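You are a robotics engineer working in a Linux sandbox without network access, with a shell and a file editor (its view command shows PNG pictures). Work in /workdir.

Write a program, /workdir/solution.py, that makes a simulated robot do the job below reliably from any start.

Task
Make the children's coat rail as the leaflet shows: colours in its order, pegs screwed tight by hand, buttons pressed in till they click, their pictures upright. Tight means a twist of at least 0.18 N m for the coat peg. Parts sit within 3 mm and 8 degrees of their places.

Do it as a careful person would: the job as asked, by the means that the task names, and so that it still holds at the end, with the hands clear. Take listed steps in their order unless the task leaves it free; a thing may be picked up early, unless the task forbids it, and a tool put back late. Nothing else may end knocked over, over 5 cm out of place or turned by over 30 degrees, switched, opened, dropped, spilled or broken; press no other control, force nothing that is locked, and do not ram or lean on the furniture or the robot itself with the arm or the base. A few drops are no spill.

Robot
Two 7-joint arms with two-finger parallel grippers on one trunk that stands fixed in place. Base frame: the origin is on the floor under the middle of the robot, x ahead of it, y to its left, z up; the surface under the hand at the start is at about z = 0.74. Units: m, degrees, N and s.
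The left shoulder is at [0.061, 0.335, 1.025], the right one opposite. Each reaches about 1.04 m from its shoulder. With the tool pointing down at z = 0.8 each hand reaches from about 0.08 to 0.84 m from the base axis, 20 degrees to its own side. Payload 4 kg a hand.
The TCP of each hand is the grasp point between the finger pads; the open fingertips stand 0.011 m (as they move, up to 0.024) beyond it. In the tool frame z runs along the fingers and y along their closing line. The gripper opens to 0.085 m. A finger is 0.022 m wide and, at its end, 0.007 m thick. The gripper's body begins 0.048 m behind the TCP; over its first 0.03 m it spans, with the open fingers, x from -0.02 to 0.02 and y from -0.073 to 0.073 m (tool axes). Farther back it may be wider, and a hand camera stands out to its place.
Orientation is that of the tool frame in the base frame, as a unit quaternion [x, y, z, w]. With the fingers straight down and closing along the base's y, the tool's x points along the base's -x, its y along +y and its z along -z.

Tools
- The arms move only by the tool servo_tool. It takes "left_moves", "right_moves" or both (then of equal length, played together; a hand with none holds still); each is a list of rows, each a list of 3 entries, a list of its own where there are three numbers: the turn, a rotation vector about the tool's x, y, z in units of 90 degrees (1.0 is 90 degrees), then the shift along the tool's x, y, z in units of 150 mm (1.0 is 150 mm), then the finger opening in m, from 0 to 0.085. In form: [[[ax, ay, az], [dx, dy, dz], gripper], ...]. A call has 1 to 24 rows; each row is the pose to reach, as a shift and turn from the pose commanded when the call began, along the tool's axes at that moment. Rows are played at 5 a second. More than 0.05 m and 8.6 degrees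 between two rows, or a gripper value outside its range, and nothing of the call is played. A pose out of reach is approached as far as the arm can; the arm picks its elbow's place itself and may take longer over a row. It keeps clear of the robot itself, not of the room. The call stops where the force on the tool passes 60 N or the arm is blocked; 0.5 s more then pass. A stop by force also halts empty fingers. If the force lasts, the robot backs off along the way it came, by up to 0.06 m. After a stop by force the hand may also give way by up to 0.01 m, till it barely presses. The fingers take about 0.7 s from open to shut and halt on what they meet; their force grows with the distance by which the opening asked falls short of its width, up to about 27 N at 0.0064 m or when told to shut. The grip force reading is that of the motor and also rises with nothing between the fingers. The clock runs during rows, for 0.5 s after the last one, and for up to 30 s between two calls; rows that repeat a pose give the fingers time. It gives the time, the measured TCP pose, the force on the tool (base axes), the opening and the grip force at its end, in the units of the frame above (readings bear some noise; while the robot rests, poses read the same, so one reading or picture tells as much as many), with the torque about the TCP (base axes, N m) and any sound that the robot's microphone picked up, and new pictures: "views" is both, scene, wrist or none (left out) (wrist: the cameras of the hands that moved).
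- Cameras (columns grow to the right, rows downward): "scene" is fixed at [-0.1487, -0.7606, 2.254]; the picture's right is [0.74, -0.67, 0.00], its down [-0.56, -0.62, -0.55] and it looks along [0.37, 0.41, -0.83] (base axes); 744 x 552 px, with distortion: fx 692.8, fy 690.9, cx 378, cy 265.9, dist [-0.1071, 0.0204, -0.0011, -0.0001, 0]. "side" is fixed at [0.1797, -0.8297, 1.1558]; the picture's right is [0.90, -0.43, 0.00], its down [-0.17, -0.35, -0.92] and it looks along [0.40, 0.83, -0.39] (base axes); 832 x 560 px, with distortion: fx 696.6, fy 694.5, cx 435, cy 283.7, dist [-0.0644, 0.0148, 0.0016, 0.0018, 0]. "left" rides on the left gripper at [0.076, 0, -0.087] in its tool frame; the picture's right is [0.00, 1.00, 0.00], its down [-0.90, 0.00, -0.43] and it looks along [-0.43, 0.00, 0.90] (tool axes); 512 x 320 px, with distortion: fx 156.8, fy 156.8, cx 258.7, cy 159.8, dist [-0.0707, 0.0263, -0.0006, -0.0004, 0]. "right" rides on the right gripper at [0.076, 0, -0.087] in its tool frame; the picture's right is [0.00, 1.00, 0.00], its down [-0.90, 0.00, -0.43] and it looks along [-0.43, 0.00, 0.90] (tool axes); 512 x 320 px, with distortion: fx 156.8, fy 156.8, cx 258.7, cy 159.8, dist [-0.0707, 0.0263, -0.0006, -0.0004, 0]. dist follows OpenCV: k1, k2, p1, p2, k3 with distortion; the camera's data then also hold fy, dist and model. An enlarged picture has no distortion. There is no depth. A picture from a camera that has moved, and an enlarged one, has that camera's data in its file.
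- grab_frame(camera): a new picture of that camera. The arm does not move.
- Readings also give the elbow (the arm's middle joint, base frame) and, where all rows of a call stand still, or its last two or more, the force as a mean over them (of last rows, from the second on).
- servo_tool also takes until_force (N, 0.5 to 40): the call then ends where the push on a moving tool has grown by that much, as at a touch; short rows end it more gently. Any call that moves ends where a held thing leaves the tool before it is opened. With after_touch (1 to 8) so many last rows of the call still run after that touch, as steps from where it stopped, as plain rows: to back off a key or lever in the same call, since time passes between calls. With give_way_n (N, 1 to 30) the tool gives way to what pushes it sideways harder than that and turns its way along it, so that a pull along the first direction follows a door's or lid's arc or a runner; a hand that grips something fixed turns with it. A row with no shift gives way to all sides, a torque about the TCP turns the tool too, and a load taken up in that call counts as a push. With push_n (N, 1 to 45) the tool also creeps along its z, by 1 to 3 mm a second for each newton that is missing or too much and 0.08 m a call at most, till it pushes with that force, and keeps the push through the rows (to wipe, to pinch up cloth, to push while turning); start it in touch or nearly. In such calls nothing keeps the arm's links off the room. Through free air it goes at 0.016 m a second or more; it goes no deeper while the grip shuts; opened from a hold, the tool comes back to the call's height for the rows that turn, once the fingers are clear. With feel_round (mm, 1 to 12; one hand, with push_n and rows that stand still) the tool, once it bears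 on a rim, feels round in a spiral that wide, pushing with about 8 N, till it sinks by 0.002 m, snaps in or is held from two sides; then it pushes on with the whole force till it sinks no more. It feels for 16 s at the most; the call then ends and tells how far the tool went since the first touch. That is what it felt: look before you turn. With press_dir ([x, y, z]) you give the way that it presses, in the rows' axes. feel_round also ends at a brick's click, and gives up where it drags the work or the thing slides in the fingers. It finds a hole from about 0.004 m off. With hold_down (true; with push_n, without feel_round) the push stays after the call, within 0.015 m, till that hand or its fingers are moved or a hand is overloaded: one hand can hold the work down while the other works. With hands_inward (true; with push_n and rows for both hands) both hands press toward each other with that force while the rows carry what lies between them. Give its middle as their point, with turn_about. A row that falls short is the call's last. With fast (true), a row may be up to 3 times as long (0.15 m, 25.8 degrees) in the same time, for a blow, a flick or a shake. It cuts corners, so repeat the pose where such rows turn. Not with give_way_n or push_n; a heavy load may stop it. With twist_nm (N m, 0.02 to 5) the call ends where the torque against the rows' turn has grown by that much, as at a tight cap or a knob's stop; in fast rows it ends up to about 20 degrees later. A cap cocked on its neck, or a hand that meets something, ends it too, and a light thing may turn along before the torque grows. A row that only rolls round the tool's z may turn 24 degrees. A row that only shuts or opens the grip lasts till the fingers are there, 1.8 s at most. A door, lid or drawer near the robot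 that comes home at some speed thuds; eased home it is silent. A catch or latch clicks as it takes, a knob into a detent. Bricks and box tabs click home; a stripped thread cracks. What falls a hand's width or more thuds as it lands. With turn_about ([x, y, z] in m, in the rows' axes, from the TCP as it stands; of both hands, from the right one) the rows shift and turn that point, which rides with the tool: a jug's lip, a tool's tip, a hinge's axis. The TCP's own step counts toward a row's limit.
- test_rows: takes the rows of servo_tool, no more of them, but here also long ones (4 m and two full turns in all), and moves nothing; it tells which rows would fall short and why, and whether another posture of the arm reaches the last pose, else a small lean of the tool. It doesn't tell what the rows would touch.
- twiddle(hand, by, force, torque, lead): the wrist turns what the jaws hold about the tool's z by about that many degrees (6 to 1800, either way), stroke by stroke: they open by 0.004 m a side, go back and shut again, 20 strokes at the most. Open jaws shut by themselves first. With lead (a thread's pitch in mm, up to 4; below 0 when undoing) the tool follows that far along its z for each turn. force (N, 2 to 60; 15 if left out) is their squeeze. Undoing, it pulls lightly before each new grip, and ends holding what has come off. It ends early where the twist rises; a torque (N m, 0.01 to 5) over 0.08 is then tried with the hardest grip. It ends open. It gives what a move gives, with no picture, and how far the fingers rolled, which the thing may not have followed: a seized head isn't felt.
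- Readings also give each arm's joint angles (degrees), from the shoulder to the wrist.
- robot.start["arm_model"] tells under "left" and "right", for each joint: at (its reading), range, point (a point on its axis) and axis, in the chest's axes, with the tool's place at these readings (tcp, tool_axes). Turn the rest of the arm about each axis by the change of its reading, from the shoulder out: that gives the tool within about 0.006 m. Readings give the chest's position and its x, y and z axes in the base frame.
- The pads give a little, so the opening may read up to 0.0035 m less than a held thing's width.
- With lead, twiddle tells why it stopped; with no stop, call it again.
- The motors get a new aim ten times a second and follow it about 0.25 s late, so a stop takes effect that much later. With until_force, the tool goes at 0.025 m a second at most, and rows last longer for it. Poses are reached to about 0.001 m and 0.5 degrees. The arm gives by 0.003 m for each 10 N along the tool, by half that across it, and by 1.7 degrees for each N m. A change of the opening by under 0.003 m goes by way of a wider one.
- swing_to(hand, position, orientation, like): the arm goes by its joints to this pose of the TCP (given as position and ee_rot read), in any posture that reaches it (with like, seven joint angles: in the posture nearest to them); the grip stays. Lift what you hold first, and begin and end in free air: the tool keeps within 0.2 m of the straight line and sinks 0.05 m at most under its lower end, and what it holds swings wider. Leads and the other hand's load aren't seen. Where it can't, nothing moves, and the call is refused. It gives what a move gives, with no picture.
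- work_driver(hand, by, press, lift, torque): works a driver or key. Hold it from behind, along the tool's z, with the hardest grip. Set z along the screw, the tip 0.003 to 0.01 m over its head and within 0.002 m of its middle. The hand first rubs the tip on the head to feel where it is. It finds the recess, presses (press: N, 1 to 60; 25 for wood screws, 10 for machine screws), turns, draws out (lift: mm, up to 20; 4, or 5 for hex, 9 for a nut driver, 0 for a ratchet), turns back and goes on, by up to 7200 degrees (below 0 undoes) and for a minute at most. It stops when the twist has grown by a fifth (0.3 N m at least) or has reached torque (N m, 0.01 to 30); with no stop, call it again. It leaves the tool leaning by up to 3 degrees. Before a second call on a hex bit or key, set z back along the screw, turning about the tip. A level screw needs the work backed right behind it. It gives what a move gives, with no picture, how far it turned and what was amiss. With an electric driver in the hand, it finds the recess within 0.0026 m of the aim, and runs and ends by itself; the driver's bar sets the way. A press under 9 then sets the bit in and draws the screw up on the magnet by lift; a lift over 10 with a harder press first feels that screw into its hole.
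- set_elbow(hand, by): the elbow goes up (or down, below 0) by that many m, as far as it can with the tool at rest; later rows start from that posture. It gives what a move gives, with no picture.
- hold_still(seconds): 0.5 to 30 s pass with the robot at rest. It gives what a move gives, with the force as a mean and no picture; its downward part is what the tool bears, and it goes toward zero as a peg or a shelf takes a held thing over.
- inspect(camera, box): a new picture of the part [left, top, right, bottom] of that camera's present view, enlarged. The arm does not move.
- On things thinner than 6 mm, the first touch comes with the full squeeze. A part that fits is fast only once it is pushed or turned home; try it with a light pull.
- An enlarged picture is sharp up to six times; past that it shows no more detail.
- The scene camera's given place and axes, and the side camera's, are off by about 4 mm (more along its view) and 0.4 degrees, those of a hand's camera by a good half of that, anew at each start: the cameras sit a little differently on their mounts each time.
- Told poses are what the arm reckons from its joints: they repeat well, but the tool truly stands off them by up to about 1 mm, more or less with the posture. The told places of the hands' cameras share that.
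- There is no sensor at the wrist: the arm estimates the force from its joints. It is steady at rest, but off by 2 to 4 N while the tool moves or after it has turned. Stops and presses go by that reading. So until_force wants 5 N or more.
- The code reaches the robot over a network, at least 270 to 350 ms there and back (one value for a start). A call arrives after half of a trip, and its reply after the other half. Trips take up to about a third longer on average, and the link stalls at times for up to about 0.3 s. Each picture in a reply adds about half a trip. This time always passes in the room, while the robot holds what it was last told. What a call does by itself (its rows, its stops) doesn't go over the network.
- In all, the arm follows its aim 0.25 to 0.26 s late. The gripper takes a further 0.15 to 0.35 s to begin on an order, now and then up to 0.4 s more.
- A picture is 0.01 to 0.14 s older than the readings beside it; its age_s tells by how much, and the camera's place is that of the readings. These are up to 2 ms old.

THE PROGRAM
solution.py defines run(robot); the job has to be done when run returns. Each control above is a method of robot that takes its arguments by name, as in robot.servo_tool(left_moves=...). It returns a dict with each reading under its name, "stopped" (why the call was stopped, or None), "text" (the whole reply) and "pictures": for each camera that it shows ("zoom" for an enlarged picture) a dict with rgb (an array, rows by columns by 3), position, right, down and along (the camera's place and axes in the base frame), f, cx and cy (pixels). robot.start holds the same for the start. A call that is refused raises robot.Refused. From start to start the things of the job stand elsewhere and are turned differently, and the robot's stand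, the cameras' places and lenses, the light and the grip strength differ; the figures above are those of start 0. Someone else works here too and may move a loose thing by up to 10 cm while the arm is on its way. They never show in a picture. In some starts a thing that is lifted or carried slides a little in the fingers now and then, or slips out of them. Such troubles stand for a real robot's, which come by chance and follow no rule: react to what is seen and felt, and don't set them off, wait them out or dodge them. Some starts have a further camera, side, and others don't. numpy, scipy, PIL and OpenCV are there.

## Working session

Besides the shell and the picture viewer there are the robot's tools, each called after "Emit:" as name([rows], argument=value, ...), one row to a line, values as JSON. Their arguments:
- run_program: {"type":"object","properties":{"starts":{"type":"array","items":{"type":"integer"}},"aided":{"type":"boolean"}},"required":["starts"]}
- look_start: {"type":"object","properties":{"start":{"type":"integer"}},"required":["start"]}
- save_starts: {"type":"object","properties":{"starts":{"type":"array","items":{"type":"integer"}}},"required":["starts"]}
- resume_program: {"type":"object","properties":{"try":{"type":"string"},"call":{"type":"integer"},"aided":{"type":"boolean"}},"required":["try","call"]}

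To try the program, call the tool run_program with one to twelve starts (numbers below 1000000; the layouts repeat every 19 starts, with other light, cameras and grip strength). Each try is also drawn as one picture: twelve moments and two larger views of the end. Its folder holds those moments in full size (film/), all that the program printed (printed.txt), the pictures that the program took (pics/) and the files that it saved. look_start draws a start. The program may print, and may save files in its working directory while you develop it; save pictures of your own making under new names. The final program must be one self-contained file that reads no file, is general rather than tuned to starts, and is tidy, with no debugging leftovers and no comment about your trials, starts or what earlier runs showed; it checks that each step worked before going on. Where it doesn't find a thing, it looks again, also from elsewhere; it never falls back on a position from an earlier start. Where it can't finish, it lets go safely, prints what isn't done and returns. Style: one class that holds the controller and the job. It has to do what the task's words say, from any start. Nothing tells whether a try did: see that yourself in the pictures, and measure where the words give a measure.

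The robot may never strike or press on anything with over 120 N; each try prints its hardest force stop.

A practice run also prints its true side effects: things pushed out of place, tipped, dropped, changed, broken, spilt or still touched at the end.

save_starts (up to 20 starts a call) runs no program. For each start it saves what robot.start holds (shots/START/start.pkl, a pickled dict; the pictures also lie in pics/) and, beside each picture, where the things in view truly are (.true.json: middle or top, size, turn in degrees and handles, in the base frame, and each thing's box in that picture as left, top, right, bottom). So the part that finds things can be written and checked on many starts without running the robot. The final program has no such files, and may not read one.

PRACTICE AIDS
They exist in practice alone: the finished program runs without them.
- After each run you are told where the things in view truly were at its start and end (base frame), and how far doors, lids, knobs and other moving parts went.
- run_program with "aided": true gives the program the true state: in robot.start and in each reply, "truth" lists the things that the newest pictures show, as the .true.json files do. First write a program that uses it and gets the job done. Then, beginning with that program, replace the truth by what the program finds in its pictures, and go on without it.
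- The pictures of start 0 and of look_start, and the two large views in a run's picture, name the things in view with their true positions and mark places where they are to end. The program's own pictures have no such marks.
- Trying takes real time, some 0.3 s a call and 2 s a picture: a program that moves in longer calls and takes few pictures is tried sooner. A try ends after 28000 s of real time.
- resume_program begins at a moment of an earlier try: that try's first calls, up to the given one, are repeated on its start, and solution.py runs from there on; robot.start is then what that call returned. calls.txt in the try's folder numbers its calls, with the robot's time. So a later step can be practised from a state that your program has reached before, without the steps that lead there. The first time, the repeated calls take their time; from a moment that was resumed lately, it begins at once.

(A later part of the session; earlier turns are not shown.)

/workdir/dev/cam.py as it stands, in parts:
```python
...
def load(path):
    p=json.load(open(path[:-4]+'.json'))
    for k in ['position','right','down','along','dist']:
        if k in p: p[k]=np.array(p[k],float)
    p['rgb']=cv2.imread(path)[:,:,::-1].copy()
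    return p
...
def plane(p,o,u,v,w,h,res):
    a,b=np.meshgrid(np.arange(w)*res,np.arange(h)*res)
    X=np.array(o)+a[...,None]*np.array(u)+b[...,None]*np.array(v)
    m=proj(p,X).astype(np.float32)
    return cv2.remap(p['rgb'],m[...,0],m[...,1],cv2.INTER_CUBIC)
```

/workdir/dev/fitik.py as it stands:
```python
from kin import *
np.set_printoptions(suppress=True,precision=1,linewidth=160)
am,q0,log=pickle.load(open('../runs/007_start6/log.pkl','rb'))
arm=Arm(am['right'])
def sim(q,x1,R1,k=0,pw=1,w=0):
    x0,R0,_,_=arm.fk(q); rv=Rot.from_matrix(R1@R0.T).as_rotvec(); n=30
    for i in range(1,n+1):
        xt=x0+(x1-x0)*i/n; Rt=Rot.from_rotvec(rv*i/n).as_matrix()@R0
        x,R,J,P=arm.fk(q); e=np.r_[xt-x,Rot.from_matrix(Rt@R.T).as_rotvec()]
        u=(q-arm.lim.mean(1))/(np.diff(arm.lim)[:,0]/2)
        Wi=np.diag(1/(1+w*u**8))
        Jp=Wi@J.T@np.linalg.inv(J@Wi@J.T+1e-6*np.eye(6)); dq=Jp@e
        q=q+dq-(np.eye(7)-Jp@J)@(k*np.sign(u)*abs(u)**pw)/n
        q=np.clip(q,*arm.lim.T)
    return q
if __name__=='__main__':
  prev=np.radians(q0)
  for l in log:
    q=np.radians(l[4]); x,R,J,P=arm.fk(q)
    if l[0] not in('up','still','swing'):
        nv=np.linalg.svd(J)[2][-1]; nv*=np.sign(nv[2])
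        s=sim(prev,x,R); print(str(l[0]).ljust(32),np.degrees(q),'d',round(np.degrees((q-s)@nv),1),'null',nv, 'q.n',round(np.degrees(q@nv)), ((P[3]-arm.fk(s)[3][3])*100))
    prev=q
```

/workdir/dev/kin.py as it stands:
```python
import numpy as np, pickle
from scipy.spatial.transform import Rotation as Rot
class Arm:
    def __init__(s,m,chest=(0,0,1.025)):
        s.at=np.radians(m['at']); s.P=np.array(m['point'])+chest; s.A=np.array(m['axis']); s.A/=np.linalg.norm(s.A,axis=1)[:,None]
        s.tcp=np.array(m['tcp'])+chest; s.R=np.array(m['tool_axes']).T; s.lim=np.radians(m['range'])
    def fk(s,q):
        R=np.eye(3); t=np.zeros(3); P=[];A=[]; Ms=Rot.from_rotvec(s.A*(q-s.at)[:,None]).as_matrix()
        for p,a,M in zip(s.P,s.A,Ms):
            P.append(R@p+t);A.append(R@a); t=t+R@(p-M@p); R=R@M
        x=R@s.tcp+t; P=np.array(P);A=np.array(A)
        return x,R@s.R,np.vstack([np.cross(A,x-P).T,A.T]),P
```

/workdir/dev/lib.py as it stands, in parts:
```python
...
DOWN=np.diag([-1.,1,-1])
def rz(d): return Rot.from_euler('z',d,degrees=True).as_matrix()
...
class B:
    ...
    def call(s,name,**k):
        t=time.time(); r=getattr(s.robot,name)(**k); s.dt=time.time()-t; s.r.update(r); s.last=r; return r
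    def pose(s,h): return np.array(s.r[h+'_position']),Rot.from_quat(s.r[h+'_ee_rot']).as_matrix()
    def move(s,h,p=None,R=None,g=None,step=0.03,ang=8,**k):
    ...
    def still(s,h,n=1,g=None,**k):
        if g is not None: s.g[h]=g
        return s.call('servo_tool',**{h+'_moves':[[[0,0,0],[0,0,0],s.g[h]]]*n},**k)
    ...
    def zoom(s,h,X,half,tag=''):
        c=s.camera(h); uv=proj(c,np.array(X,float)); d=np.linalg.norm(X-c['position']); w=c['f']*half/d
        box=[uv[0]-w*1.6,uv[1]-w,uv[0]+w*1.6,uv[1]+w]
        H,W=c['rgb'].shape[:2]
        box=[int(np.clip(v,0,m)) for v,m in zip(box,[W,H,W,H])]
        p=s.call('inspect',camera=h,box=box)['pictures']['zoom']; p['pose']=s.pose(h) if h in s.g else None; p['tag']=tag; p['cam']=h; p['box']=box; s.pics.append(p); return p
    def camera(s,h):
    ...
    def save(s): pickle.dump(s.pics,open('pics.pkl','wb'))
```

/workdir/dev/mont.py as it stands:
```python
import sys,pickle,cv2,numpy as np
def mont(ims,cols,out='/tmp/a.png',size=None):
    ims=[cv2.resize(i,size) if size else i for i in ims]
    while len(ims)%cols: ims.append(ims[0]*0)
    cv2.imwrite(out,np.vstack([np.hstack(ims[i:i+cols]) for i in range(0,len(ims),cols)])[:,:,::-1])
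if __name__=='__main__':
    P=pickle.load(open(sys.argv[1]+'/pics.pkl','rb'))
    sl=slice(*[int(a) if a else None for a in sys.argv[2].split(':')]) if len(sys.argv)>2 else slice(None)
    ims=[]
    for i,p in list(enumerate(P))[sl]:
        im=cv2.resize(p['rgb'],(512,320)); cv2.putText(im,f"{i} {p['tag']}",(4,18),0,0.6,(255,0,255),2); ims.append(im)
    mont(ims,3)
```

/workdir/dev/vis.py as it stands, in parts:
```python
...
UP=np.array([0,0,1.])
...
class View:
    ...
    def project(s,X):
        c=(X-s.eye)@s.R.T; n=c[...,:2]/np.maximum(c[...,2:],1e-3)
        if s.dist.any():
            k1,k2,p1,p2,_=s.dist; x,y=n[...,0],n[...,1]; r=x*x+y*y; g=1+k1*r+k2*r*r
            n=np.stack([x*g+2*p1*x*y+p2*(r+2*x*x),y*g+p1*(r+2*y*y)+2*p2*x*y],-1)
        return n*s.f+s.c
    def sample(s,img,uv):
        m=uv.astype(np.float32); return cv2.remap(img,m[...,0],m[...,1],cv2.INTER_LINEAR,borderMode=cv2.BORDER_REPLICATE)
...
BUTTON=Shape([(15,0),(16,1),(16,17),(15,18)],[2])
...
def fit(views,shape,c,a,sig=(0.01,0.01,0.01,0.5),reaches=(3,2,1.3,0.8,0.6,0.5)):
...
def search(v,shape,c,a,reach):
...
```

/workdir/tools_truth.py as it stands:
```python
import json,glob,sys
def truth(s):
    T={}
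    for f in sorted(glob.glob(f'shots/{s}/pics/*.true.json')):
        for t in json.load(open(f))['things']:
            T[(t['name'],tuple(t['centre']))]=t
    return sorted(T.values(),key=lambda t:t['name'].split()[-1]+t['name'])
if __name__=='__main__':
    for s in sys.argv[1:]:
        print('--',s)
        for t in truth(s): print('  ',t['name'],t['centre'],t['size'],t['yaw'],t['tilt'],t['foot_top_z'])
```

View /tmp/a.png

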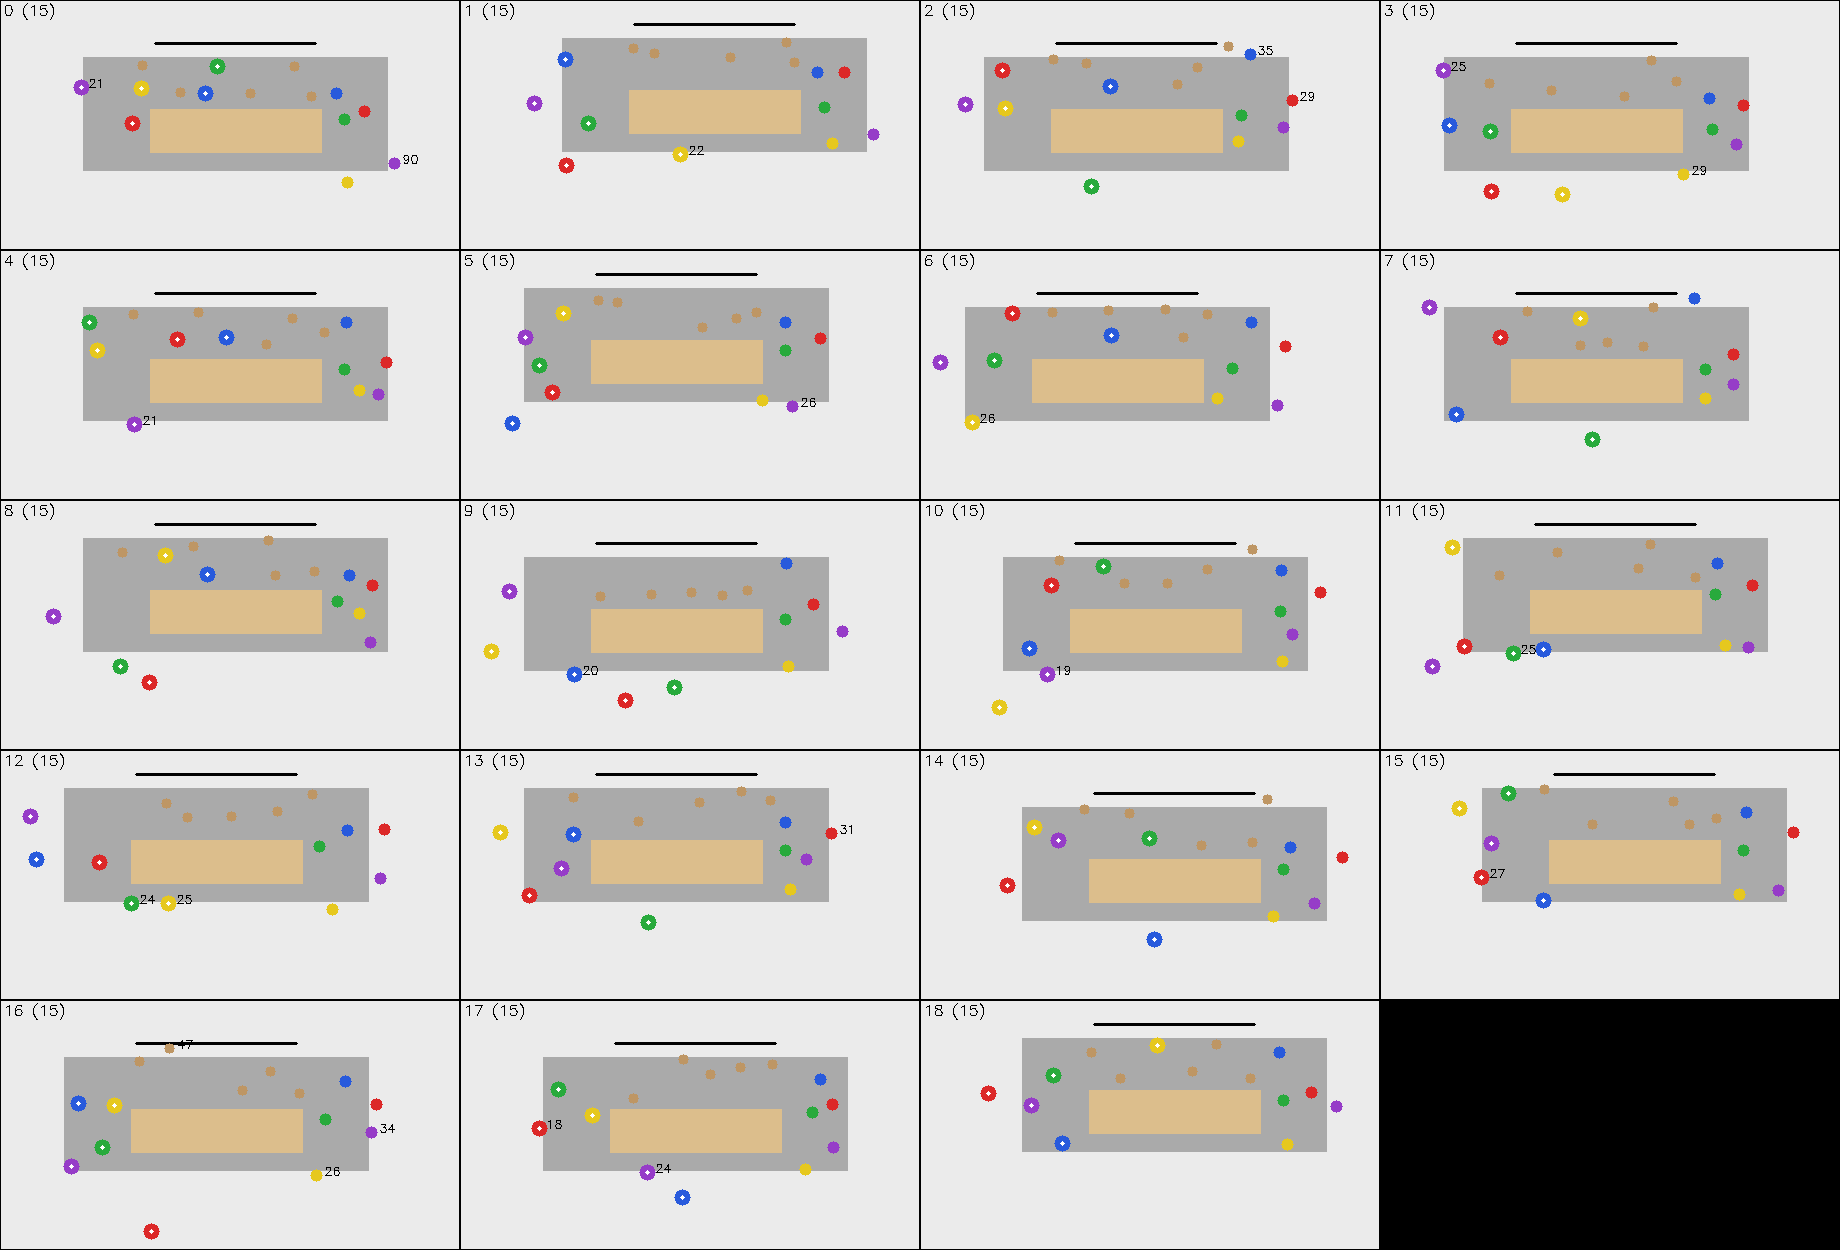

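```bash
cd /workdir/dev; python3 - <<'E'
from kin import *
np.set_printoptions(suppress=True,precision=2,linewidth=160)
am,q0,log=pickle.load(open('../runs/007_start6/log.pkl','rb'))
t=0
for l in log:
    print(str(l[0]).ljust(34),round(l[1]-t,1),np.round(l[4]).astype(int),np.round(l[5],2),[x[:110] for x in l[6] if 'stopped' in x or 'elbow' in x]); t=l[1]
E
python3 - <<'E'
import sys; sys.path.insert(0,'/workdir/dev')
from vis import *; import pickle
from mont import mont
ims={}
for s in (16,2,10,1):
    P=pickle.load(open(f'/workdir/runs/006_start{s}/pics.pkl','rb'))
    for p in P:
        if p['tag'].startswith('part') and 'button' in p['tag']:
            t=p['truth']
            if t['tilt']>3: continue
            v=View(p); c,s0=search(v,BUTTON,np.array(t['centre']),UP,0.01); c,a,sc=fit([v],BUTTON,c,UP,(0.01,0.01,0.003,0.01))
            d=np.radians(t['yaw']+90); up=np.array([np.cos(d),np.sin(d),0]); rt=np.cross(up,UP)
            g=(np.arange(240)-119.5)*0.000125*1.1333
            X=c+UP*0.009+g[None,:,None]*rt-g[:,None,None]*up
            im=v.sample(p['rgb'],v.project(X)); ims.setdefault(t['name'],[]).append(im); print(s,t['name'],round(s0,2),round(sc,2),((c-t['centre'])*1000).round(1))
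out=[]
for k in range(4):
    for n in ims: out.append(ims[n][k] if k<len(ims[n]) else ims[n][0]*0)
mont(out,5); pickle.dump(ims,open('/tmp/icons.pkl','wb'))
E
```

```text
([0.5, -0.2, 0.9], 0, 0)           3.8 [-14  38 -50  96  33  61 135] [ 0.31 -0.4   1.36] []
([0.5, -0.42, 0.9], 0, 0)          2.1 [-44  38 -52  97  34  61 162] [ 0.24 -0.51  1.36] []
([0.72, -0.42, 0.9], 0, 0)         2.2 [-19  63 -44  40  38  87 173] [ 0.41 -0.46  1.22] []
([0.72, -0.14, 0.88], 0, 0)        2.5 [  8  67 -40  30  36  90 153] [ 0.44 -0.28  1.19] []
([0.55, 0.05, 0.88], 0, 0)         2.3 [ 21  57 -42  58  36  76 123] [ 0.39 -0.21  1.26] []
([0.55, -0.2, 0.88], 0, 0)         3.0 [-12  45 -48  87  36  64 137] [ 0.35 -0.4   1.32] []
([0.55, -0.2, 0.88], -120, 0)      2.6 [ 44  43  50  90 -35  64  74] [ 0.28 -0.14  1.33] []
([0.55, -0.2, 0.88], -240, 0)      2.9 [ 54  58  80  90 -58  81 -29] [ 0.28 -0.05  1.24] []
([0.55, -0.2, 0.88], -100, 0)      2.7 [  3  38 -20  88  14  57  54] [ 0.32 -0.32  1.36] []
([0.55, -0.2, 0.88], 60, 0)        3.9 [-22  72 -93  86  72  94 174] [ 0.42 -0.49  1.16] []
([0.55, -0.2, 0.88], 0, 0)         1.7 [-16  49 -57  87  43  68 131] [ 0.36 -0.42  1.3 ] []
up                                 2.3 [  1  38 -22  88  16  57 152] [ 0.32 -0.33  1.36] []
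([0.5, -0.45, 0.88], 0, 0)         2.3 [-43  38 -43  98  30  56 169] [ 0.24 -0.51  1.36] []
([0.72, -0.45, 0.88], 0, 0)        2.2 [-22  65 -45  39  40  86 176] [ 0.41 -0.48  1.21] []
([0.4, -0.45, 0.88], 0, 0)         2.9 [-60  33 -58 116  36  51 163] [ 0.16 -0.53  1.38] []
up                                 1.6 [-53  28 -46 116  27  47 172] [ 0.17 -0.49  1.4 ] []
([0.4, -0.45, 0.88], -90, 0)       2.0 [-10  20  12 117  -7  44 116] [ 0.2  -0.36  1.42] []
([0.65, -0.45, 0.88], -90, 0)      2.3 [ -6  48  11  65  -8  68 107] [ 0.37 -0.37  1.31] []
([0.65, -0.1, 0.88], -90, 0)       2.7 [26 52 12 56 -9 73 74] [ 0.36 -0.19  1.28] []
([0.4, -0.1, 0.88], 0, 0)          3.4 [ 24  26 -14 108   8  47 139] [ 0.23 -0.26  1.4 ] []
([0.4, -0.3, 0.88], 0, 40)         2.9 [ 64  14  48 145  53  -1 107] [ 0.11 -0.24  1.43] []
([0.4, -0.3, 0.88], 0, -30)        4.2 [ -9  40 -20  93   8  79 166] [ 0.33 -0.38  1.35] []
([0.4, -0.3, 0.88], 0, 0)          2.6 [-13  20 -23 120  11  42 163] [ 0.2  -0.37  1.42] []
still                              2.9 [-13  20 -23 120  11  42 163] [ 0.2  -0.37  1.42] []
still                              2.9 [-13  20 -23 120  11  42 163] [ 0.2  -0.37  1.42] []
('roll', -160, False)              3.3 [ 56  34  75 122 -41  56  61] [ 0.2  -0.13  1.37] []
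('roll', 0, False)                 2.9 [-30  26 -46 118  26  46 149] [ 0.21 -0.43  1.41] []
('roll', -160, True)               3.5 [ 56  34  75 121 -41  56  61] [ 0.2  -0.13  1.37] []
('roll', 0, True)                  2.9 [-31  25 -46 119  25  45 150] [ 0.21 -0.43  1.41] []
swing                              8.8 [ 39  47  34  68 -26  72  -6] [ 0.3  -0.14  1.31] []
16 red heart button 0.88 0.9 [ 2.4 -0.2 -1.8]
16 blue boat button 0.93 0.92 [ 2.  -0.2 -0.2]
16 green tree button 0.92 0.93 [ 1.9 -0.5  0.3]
2 purple house button 0.87 0.97 [-2.8 -2.7  2.5]
2 green tree button 0.89 0.96 [-2.6 -2.8  2.6]
2 yellow mushroom button 0.94 0.92 [-3.1 -2.8  3.7]
10 red heart button 0.92 0.93 [ 0.1 -2.1  0.7]
10 purple house button 0.89 0.94 [-0.6 -2.1  3.2]
10 yellow mushroom button 0.91 0.89 [-1.2 -2.2  4.2]
10 blue boat button 0.92 0.89 [-0.7 -2.3  2.3]
10 green tree button 0.9 0.93 [-0.7 -2.   3.5]
1 purple house button 0.88 0.9 [-1.6 -2.6  3.7]
1 red heart button 0.9 0.89 [-2.  -2.6  4.1]
1 yellow mushroom button 0.89 0.9 [-1.9 -2.9  5.1]
1 green tree button 0.88 0.93 [-1.5 -2.7  4. ]
1 blue boat button 0.91 0.91 [-1.7 -2.6  3.1]
```

View /tmp/a.png

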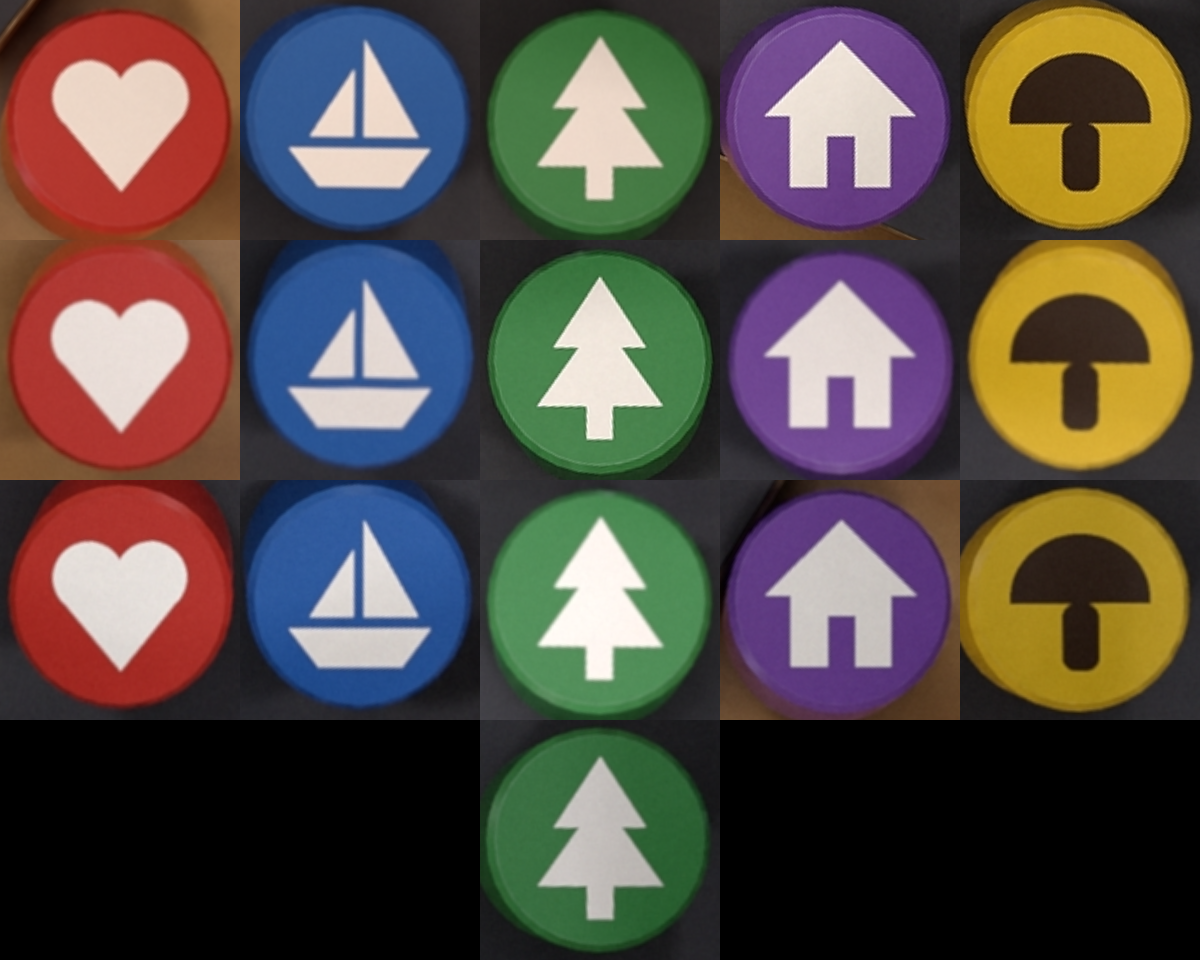

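```bash
cd /workdir/dev; python3 - <<'E'
from fitik import *
from lib import DOWN,rz
np.set_printoptions(suppress=True,precision=2,linewidth=160)
q=np.radians([-14,38,-50,96,33,61,135])
for p,yaw in [([.55,-.2,.88],0),([.55,-.2,.88],-90),([.55,-.2,.88],-180),([.55,-.2,.88],-260),([.55,-.2,.88],-180),([.55,-.2,.88],-90),([.55,-.2,.88],0),([.55,-.5,.8],0),([.55,-.5,.8],30),([.55,-.5,.8],-90)]:
    q=sim(q,np.array(p),rz(yaw)@DOWN); print(p,yaw,np.degrees(q).round(),arm.fk(q)[3][3])
E
cd ..; ls runs/005_start0; grep -n -i "twiddle" runs/005_start0/calls.txt | head; grep -i -A3 "tw" runs/005_start0/printed.txt | cut -c1-600 | head -40
```

```text
[0.55, -0.2, 0.88] 0 [-12.  45. -47.  87.  35.  64. 137.] [ 0.35 -0.4   1.33]
[0.55, -0.2, 0.88] -90 [  0.  38. -24.  88.  18.  58.  61.] [ 0.32 -0.34  1.36]
[0.55, -0.2, 0.88] -180 [ 14.  36.  -1.  88.   0.  56. -15.] [ 0.3  -0.27  1.37]
[0.55, -0.2, 0.88] -260 [ 27.  37.  21.  89. -14.  57. -83.] [ 0.29 -0.22  1.36]
[0.55, -0.2, 0.88] -180 [ 14.  36.  -1.  88.   0.  56. -15.] [ 0.3  -0.27  1.37]
[0.55, -0.2, 0.88] -90 [  0.  38. -24.  88.  18.  58.  61.] [ 0.32 -0.34  1.36]
[0.55, -0.2, 0.88] 0 [-12.  45. -47.  87.  35.  64. 137.] [ 0.35 -0.4   1.33]
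[0.55, -0.5, 0.8] 0 [-44.  53. -44.  89.  42.  56. 166.] [ 0.3  -0.57  1.28]
[0.55, -0.5, 0.8] 30 [-52.  65. -68.  88.  63.  71. 175.] [ 0.28 -0.64  1.21]
[0.55, -0.5, 0.8] -90 [-45.  54. -48.  89.  45.  58.  74.] [ 0.29 -0.58  1.27]
calls.txt
film
film.png
pics
pics.pkl
printed.txt
solution.py
44:44 135.3 s twiddle
46:46 202.4 s twiddle
48:48 215.4 s twiddle
twiddle t=135.3 real=123.3 p=[0.5401 0.0733 0.8427] rv=[  0.1  -0.8 -40.2] F=[1.2, 2.2, -2.7] T=[-0.12, 0.01, 0.09] w=0.0449 gf=0.1 stop=
     ['fingers rolled: 760.0', 'strokes: 5']
twiddle t=202.4 real=145.7 p=[0.5399 0.0733 0.8409] rv=[-0.4 -1.1 45.5] F=[-0.4, -3.5, 0.2] T=[0.33, -0.12, 0.07] w=0.0446 gf=0.1 stop=the twist at the wrist rose to the torque asked for
     ['fingers rolled: 682.0', 'strokes: 6', 'stopped: the twist at the wrist rose to the torque asked for']
twiddle t=215.4 real=25.0 p=[0.5395 0.0729 0.841 ] rv=[-0.1 -0.9 40.4] F=[-1.8, -4.5, -0.7] T=[0.63, -0.27, 0.04] w=0.0446 gf=0.0 stop=the twist at the wrist rose to the torque asked for
     ['fingers rolled: 2.0', 'strokes: 2', 'stopped: the twist at the wrist rose to the torque asked for']
real 432.23651671409607
```

```bash
cd /workdir; python3 - <<'E'
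import pickle,numpy as np
np.set_printoptions(suppress=True,precision=4)
P=pickle.load(open('runs/006_start16/pics.pkl','rb'))
for p in P[:14]: print(p['tag'],p['cam'],p.get('box'),p['f'],p['cx'],p['cy'],p.get('fy'),p['along'],p['position'],p['pose'][0],p['rgb'].shape)
from tools_truth import truth
for s in (0,1): print([ (t['name'],t['centre'],t['size']) for t in truth(s) if t['name'].split()[-1] not in('button','collar') and t['name']!='coat peg'])
E
python3 dev/mont.py runs/006_start16 0:12
```

```text
survey left None 299.3 256.9 263.6 None [ 0.4317 -0.0005 -0.902 ] [0.4141 0.1391 1.0767] [0.49   0.1394 0.9892] (320, 512, 3)
survey right None 299.3 256.9 263.6 None [ 0.4325  0.0008 -0.9016] [ 0.4141 -0.1392  1.0775] [ 0.4901 -0.1404  0.9897] (320, 512, 3)
survey left None 299.3 256.9 263.6 None [ 0.4319 -0.0002 -0.902 ] [0.4142 0.4204 1.0774] [0.4899 0.4207 0.9901] (320, 512, 3)
survey right None 299.3 256.9 263.6 None [ 0.4325  0.0009 -0.9017] [ 0.4141 -0.4193  1.078 ] [ 0.4903 -0.4208  0.9902] (320, 512, 3)
survey left None 299.3 256.9 263.6 None [ 0.6369 -0.0003 -0.7709] [0.6258 0.4197 0.9966] [0.7202 0.4203 0.9303] (320, 512, 3)
survey right None 299.3 256.9 263.6 None [ 0.6377 -0.008  -0.7703] [ 0.6252 -0.4176  0.9972] [ 0.7202 -0.4193  0.9305] (320, 512, 3)
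survey left None 299.3 256.9 263.6 None [ 0.6342 -0.0027 -0.7732] [0.6257 0.139  0.9966] [0.72   0.1395 0.9299] (320, 512, 3)
survey right None 299.3 256.9 263.6 None [ 0.6402 -0.0001 -0.7683] [ 0.6242 -0.1393  0.9971] [ 0.7192 -0.1405  0.9307] (320, 512, 3)
wide right None 156.8 258.7 159.8 156.8 [ 0.8245  0.0039 -0.566 ] [ 0.6106 -0.085   0.968 ] [ 0.7198 -0.0856  0.9294] (320, 512, 3)
leaflet right [193, 127, 300, 194] 738.2 314.7 156.4 None [ 0.8246  0.004  -0.5658] [ 0.6106 -0.0848  0.9681] [ 0.7198 -0.0856  0.9294] (320, 512, 3)
leaflet right [193, 101, 455, 265] 293.4 127.3 114.9 None [ 0.8245  0.004  -0.5659] [ 0.6106 -0.0848  0.9681] [ 0.7198 -0.0856  0.9294] (320, 512, 3)
part coat peg left [203, 89, 313, 158] 712.9 258.9 328.1 None [ 0.6585 -0.0553 -0.7506] [0.6841 0.1715 0.9485] [0.7805 0.167  0.8853] (320, 512, 3)
near left None 299.3 256.9 263.6 None [ 0.6583 -0.0553 -0.7507] [0.6841 0.1715 0.9483] [0.7805 0.167  0.8853] (320, 512, 3)
part coat peg left [260, 116, 362, 180] 760.7 -5.9 218.8 None [ 0.6552 -0.0603 -0.753 ] [0.6545 0.1008 0.942 ] [0.7505 0.0959 0.8783] (320, 512, 3)
[('peg board', [0.563, -0.015, 0.765], [0.45, 0.112, 0.031])]
[('peg board', [0.613, -0.065, 0.765], [0.45, 0.112, 0.031])]
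```

View /tmp/a.png

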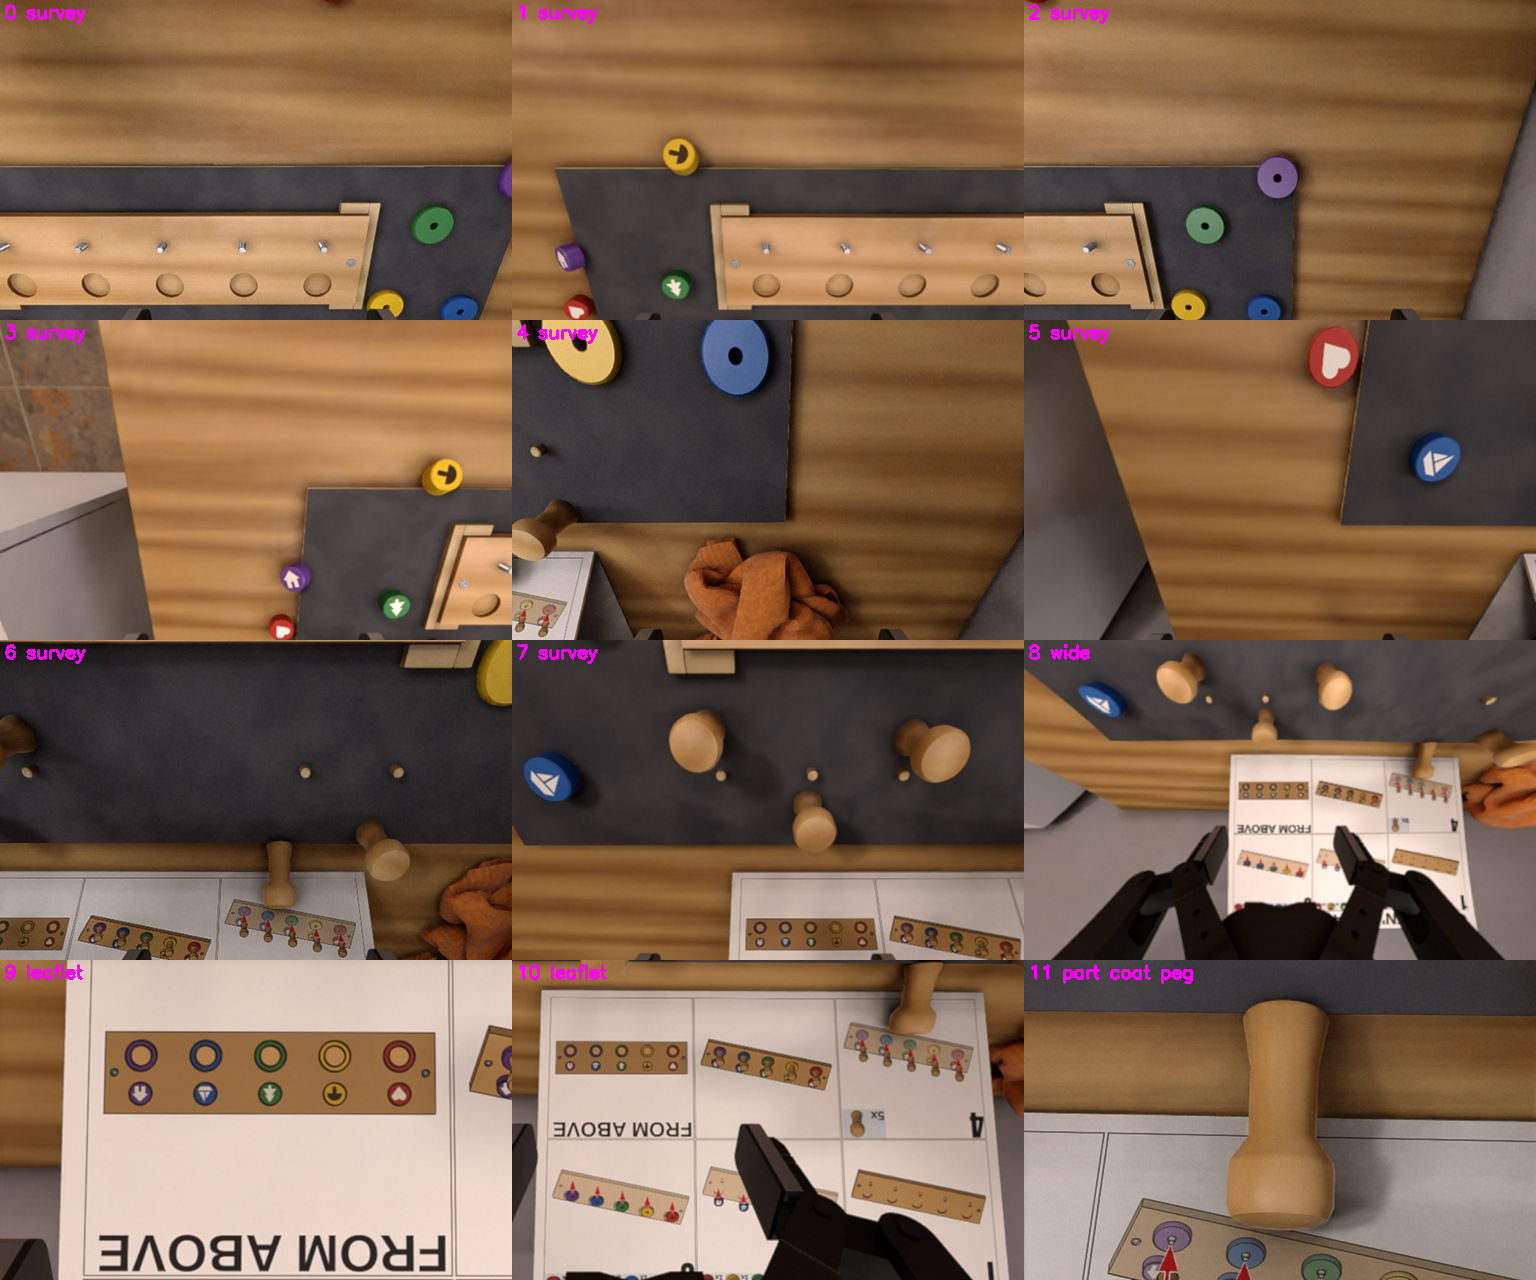

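```bash
cd /workdir; grep -n "twiddle\|^ *h *=" runs/005_start0/solution.py; cat > solution.py <<'E'
import sys; sys.path.insert(0,'/workdir/dev')
from lib import *
A=np.array
def run(robot):
    b=B(robot)
    h='left' if abs(b.r['left_position'][1]-0.073)<0.01 else 'right'
    print(h,b.r[h+'_joint angles'],b.r[h+'_elbow'])
    for tq in (0.3,0.4,0.5,0.7,1.2):
        r=b.call('twiddle',hand=h,by=360,force=15,torque=tq,lead=1.25)
        print(tq,r['time'],r[h+'_position'],r[h+'_joint angles'],r[h+'_elbow'],[l for l in r['text'].split('\n') if not l.startswith(('left_','right_','chest','time','left joints','right joints','stopped in'))])
    print({k:v for k,v in r.items() if not k.startswith(('left','right','text','chest'))})
    b.g[h]=0.046
    b.move(h,b.pose(h)[0]+[0,0,0.1])
    b.move('left',[0.4,0.35,1.0],DOWN)
    h='right'; b.g[h]=0.046
    b.camera('side')
    c=b.camera('side'); P=A([0.36,-0.38,0.83]); d=P-c['position']; az=np.degrees(np.arctan2(d[1],d[0]))
    b.move(h,[0.36,-0.38,0.95],rz(az-90)@DOWN)
    for yaw,g in((az-90,0.046),(az-180,0.046),(az-180,0.06)):
        b.move(h,P,rz(yaw)@DOWN,g=g); b.still(h,2)
        b.zoom('side',P+[0,0,0.09],0.14,'hull')
    b.save()
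E
```

```text
8:    h='right'
21:    h='left'
35:        r=b.call('twiddle',hand=h,by=1080,force=15,torque=0.25,lead=1.25); b.show(h,'twiddle'); b.g[h]=r[h+'_gripper_width']; b.zoom(h,s+[0,0,0.02],0.04,'tw')
```

Emit:
resume_program(try="005_start0", call=46)

```text
start 0: the program ran to its end; ended at 386 s after 18 calls; force stops 0; side effects: none; picture: runs/008_start0/film.png
truly, at the start (base frame, m): red collar middle [0.582, 0.257, 0.754], turned 179.0 degrees; yellow collar middle [0.675, 0.232, 0.754], turned -102.0 degrees; green collar middle [0.732, 0.034, 0.754], turned -91.0 degrees; blue collar middle [0.663, 0.065, 0.754], turned -2.0 degrees; purple collar middle [0.678, 0.392, 0.752], turned -179.0 degrees; coat peg middle [0.736, 0.229, 0.779], turned 57.0 degrees; red heart button middle [0.615, -0.353, 0.759], turned 172.0 degrees; coat peg middle [0.664, 0.13, 0.779], turned 110.0 degrees; yellow mushroom button middle [0.428, -0.308, 0.749], turned -27.0 degrees; coat peg middle [0.661, -0.054, 0.779], turned 94.0 degrees; green tree button middle [0.593, -0.3, 0.759], turned -80.0 degrees; coat peg middle [0.734, -0.171, 0.779], turned -120.0 degrees; blue boat button middle [0.662, -0.281, 0.759], turned 125.0 degrees; coat peg middle [0.655, -0.215, 0.779], turned 12.0 degrees; purple house button middle [0.477, -0.434, 0.756], turned 5.0 degrees; peg board middle [0.563, -0.015, 0.765], turned -90.0 degrees
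truly, at the end (base frame, m): red collar middle [0.541, 0.073, 0.77], turned 89.0 degrees; yellow collar middle [0.675, 0.232, 0.754], turned -102.0 degrees; green collar middle [0.732, 0.034, 0.754], turned -91.0 degrees; blue collar middle [0.663, 0.065, 0.754], turned -2.0 degrees; purple collar middle [0.678, 0.393, 0.752], turned -179.0 degrees; coat peg middle [0.736, 0.229, 0.779], turned 57.0 degrees; red heart button middle [0.615, -0.353, 0.759], turned 172.0 degrees; coat peg middle [0.54, 0.074, 0.804], turned 87.0 degrees; yellow mushroom button middle [0.428, -0.308, 0.749], turned -27.0 degrees; coat peg middle [0.661, -0.054, 0.779], turned 94.0 degrees; green tree button middle [0.592, -0.102, 0.769], turned -90.0 degrees; coat peg middle [0.734, -0.171, 0.779], turned -120.0 degrees; blue boat button middle [0.662, -0.281, 0.759], turned 125.0 degrees; coat peg middle [0.655, -0.215, 0.779], turned 12.0 degrees; purple house button middle [0.477, -0.434, 0.756], turned 5.0 degrees; peg board middle [0.563, -0.014, 0.765], turned -90.0 degrees
left [11.9, 46.6, -29.8, 82.5, 26.3, 57.0, 86.3] [0.3581, 0.274, 1.3158]
0.3 214.4 [0.5397, 0.0731, 0.8409] [11.0, 47.2, -31.7, 82.2, 28.0, 57.9, 93.0] [0.362, 0.2782, 1.3131] ['fingers rolled: 2.0', 'strokes: 2', 'stopped: the twist at the wrist rose to the torque asked for']
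0.4 254.9 [0.5403, 0.0736, 0.8422] [10.5, 47.3, -32.3, 82.0, 28.1, 58.2, 92.7] [0.3631, 0.2809, 1.3131] ['fingers rolled: 360.0', 'strokes: 3']
0.5 294.9 [0.5408, 0.0744, 0.8428] [10.6, 46.9, -32.1, 82.5, 28.5, 57.6, 91.1] [0.361, 0.28, 1.315] ['fingers rolled: 360.0', 'strokes: 3']
0.7 334.4 [0.5402, 0.0741, 0.8437] [10.3, 46.9, -32.3, 82.4, 27.9, 57.7, 90.2] [0.361, 0.282, 1.315] ['fingers rolled: 360.0', 'strokes: 3']
1.2 366.7 [0.5408, 0.0746, 0.8445] [10.5, 46.7, -32.0, 82.6, 28.0, 57.5, 88.8] [0.36, 0.2812, 1.3159] ['fingers rolled: 360.0', 'strokes: 3']
{'stopped': None, 'time': 366.7, 'fingers rolled': 360.0, 'strokes': 3, 'pictures': {}}
```

```bash
cd /workdir
python3 - <<'E'
import sys; sys.path.insert(0,'/workdir/dev')
from cam import *; from mont import mont
P=[p for p in pickle.load(open('runs/008_start0/pics.pkl','rb')) if p['tag']=='hull']
ims=[]
for p,ax in zip(P,(0,1,1)):
    t,R=p['pose']; u=R[:,ax]; res=0.0004
    im=plane(p,t-0.13*u-0.23*R[:,2],u,R[:,2],650,680,res); im=(255*(im/255.)**0.55).astype(np.uint8)
    for k in range(-12,13,2):
        x=int((k/100+0.13)/res); cv2.line(im,(x,0),(x,680),(255,0,255) if k==0 else (0,160,255),1); cv2.putText(im,str(k),(x+2,675),0,0.4,(255,255,0),1)
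    for k in range(-22,4,2):
        y=int((k/100+0.23)/res); cv2.line(im,(0,y),(650,y),(255,0,255) if k==0 else (0,160,255),1); cv2.putText(im,str(k),(0,y-2),0,0.4,(255,255,0),1)
    ims.append(im); print(p['position'],t)
mont(ims,3)
E
```

```text
Traceback (most recent call last):
  File "<stdin>", line 6, in <module>
TypeError: cannot unpack non-iterable NoneType object
```

View /tmp/a.png

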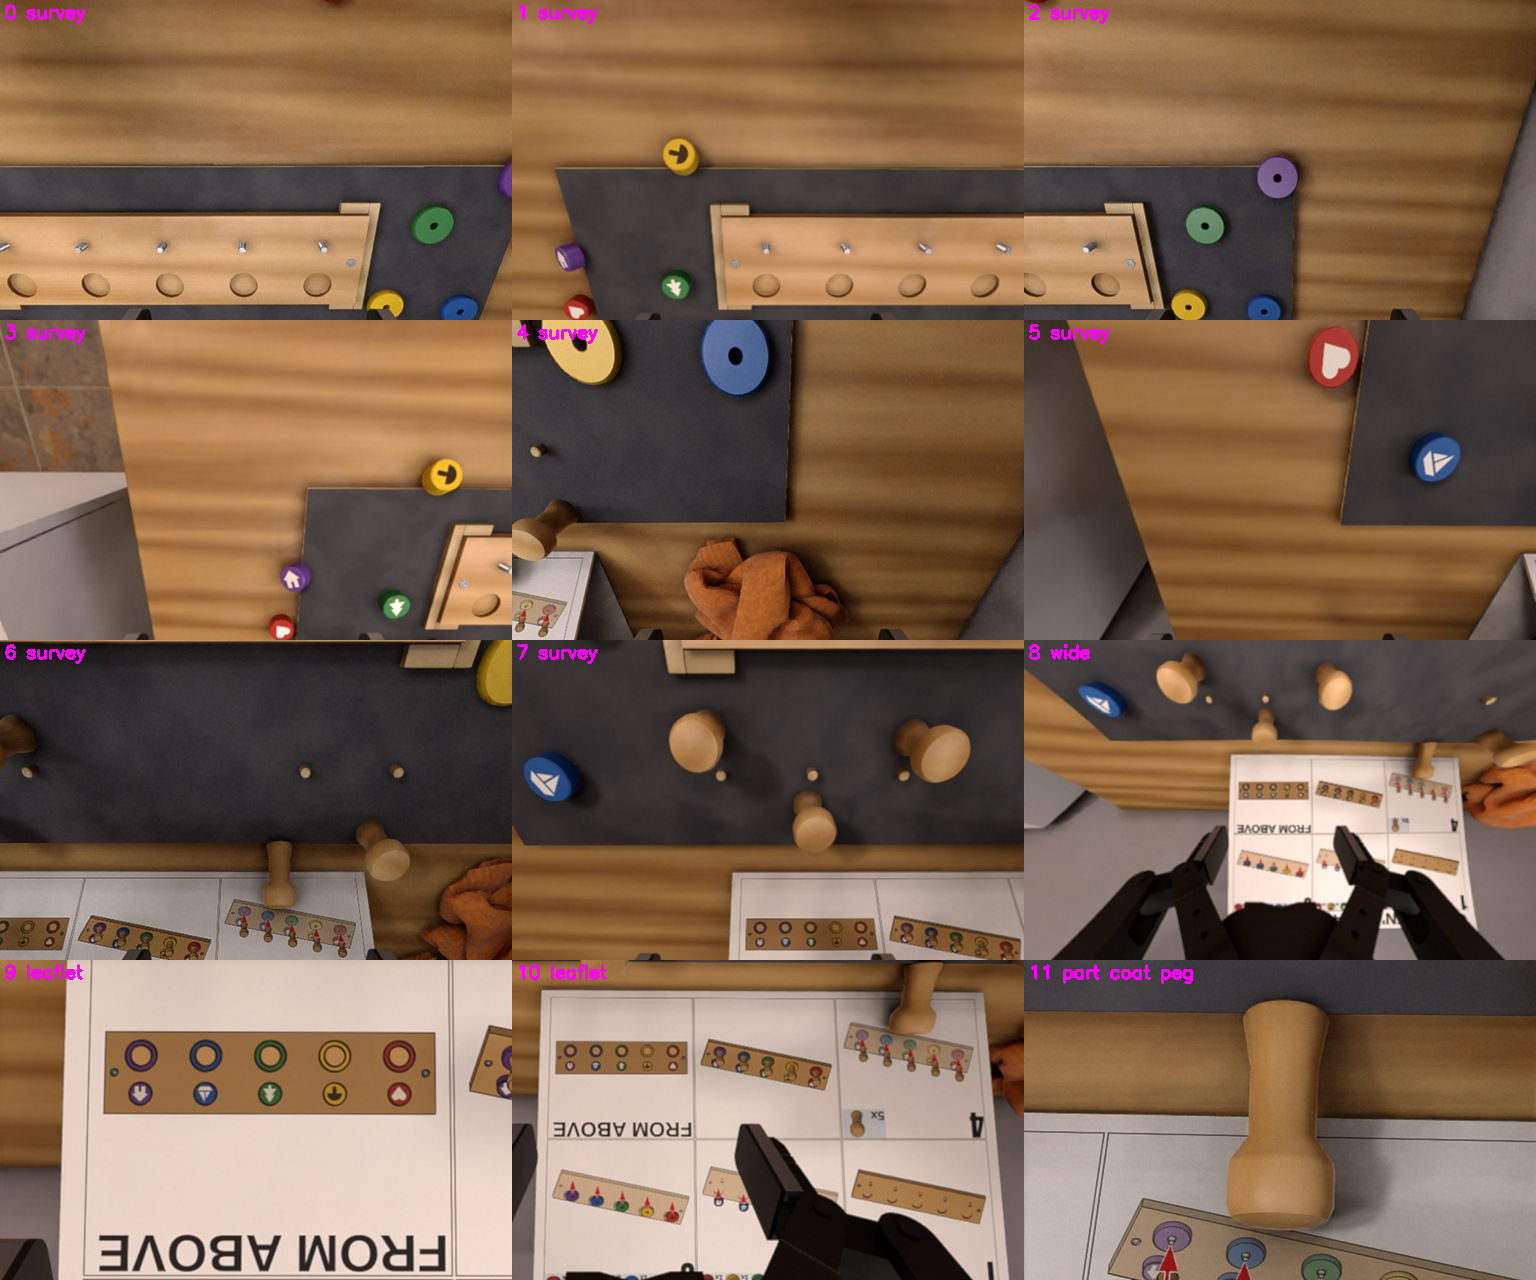

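```bash
cd /workdir; python3 - <<'E'
import sys; sys.path.insert(0,'/workdir/dev')
from lib import *; from mont import mont
P=[p for p in pickle.load(open('runs/008_start0/pics.pkl','rb')) if p['tag']=='hull']
ims=[]; t=np.array([0.36,-0.38,0.83]); d=t-P[0]['position']; az=np.degrees(np.arctan2(d[1],d[0]))
for p,ax,yaw in zip(P[:2],(0,1),(az-90,az-180)):
    R=rz(yaw)@DOWN; u=R[:,ax]; res=0.0004
    im=plane(p,t-0.13*u-0.23*R[:,2],u,R[:,2],650,680,res); im=(255*(im/255.)**0.55).astype(np.uint8); o=im.copy()
    for k in range(-12,13,2):
        x=int((k/100+0.13)/res); cv2.line(im,(x,0),(x,680),(255,0,255) if k==0 else (0,160,255),1); cv2.putText(im,str(k),(x+2,675),0,0.4,(255,255,0),1)
    for k in range(-22,4,2):
        y=int((k/100+0.23)/res); cv2.line(im,(0,y),(650,y),(255,0,255) if k==0 else (0,160,255),1); cv2.putText(im,str(k),(0,y-2),0,0.4,(255,255,0),1)
    ims.append(cv2.addWeighted(im,.6,o,.4,0))
mont(ims,2)
E
```

```text
(no output)
```

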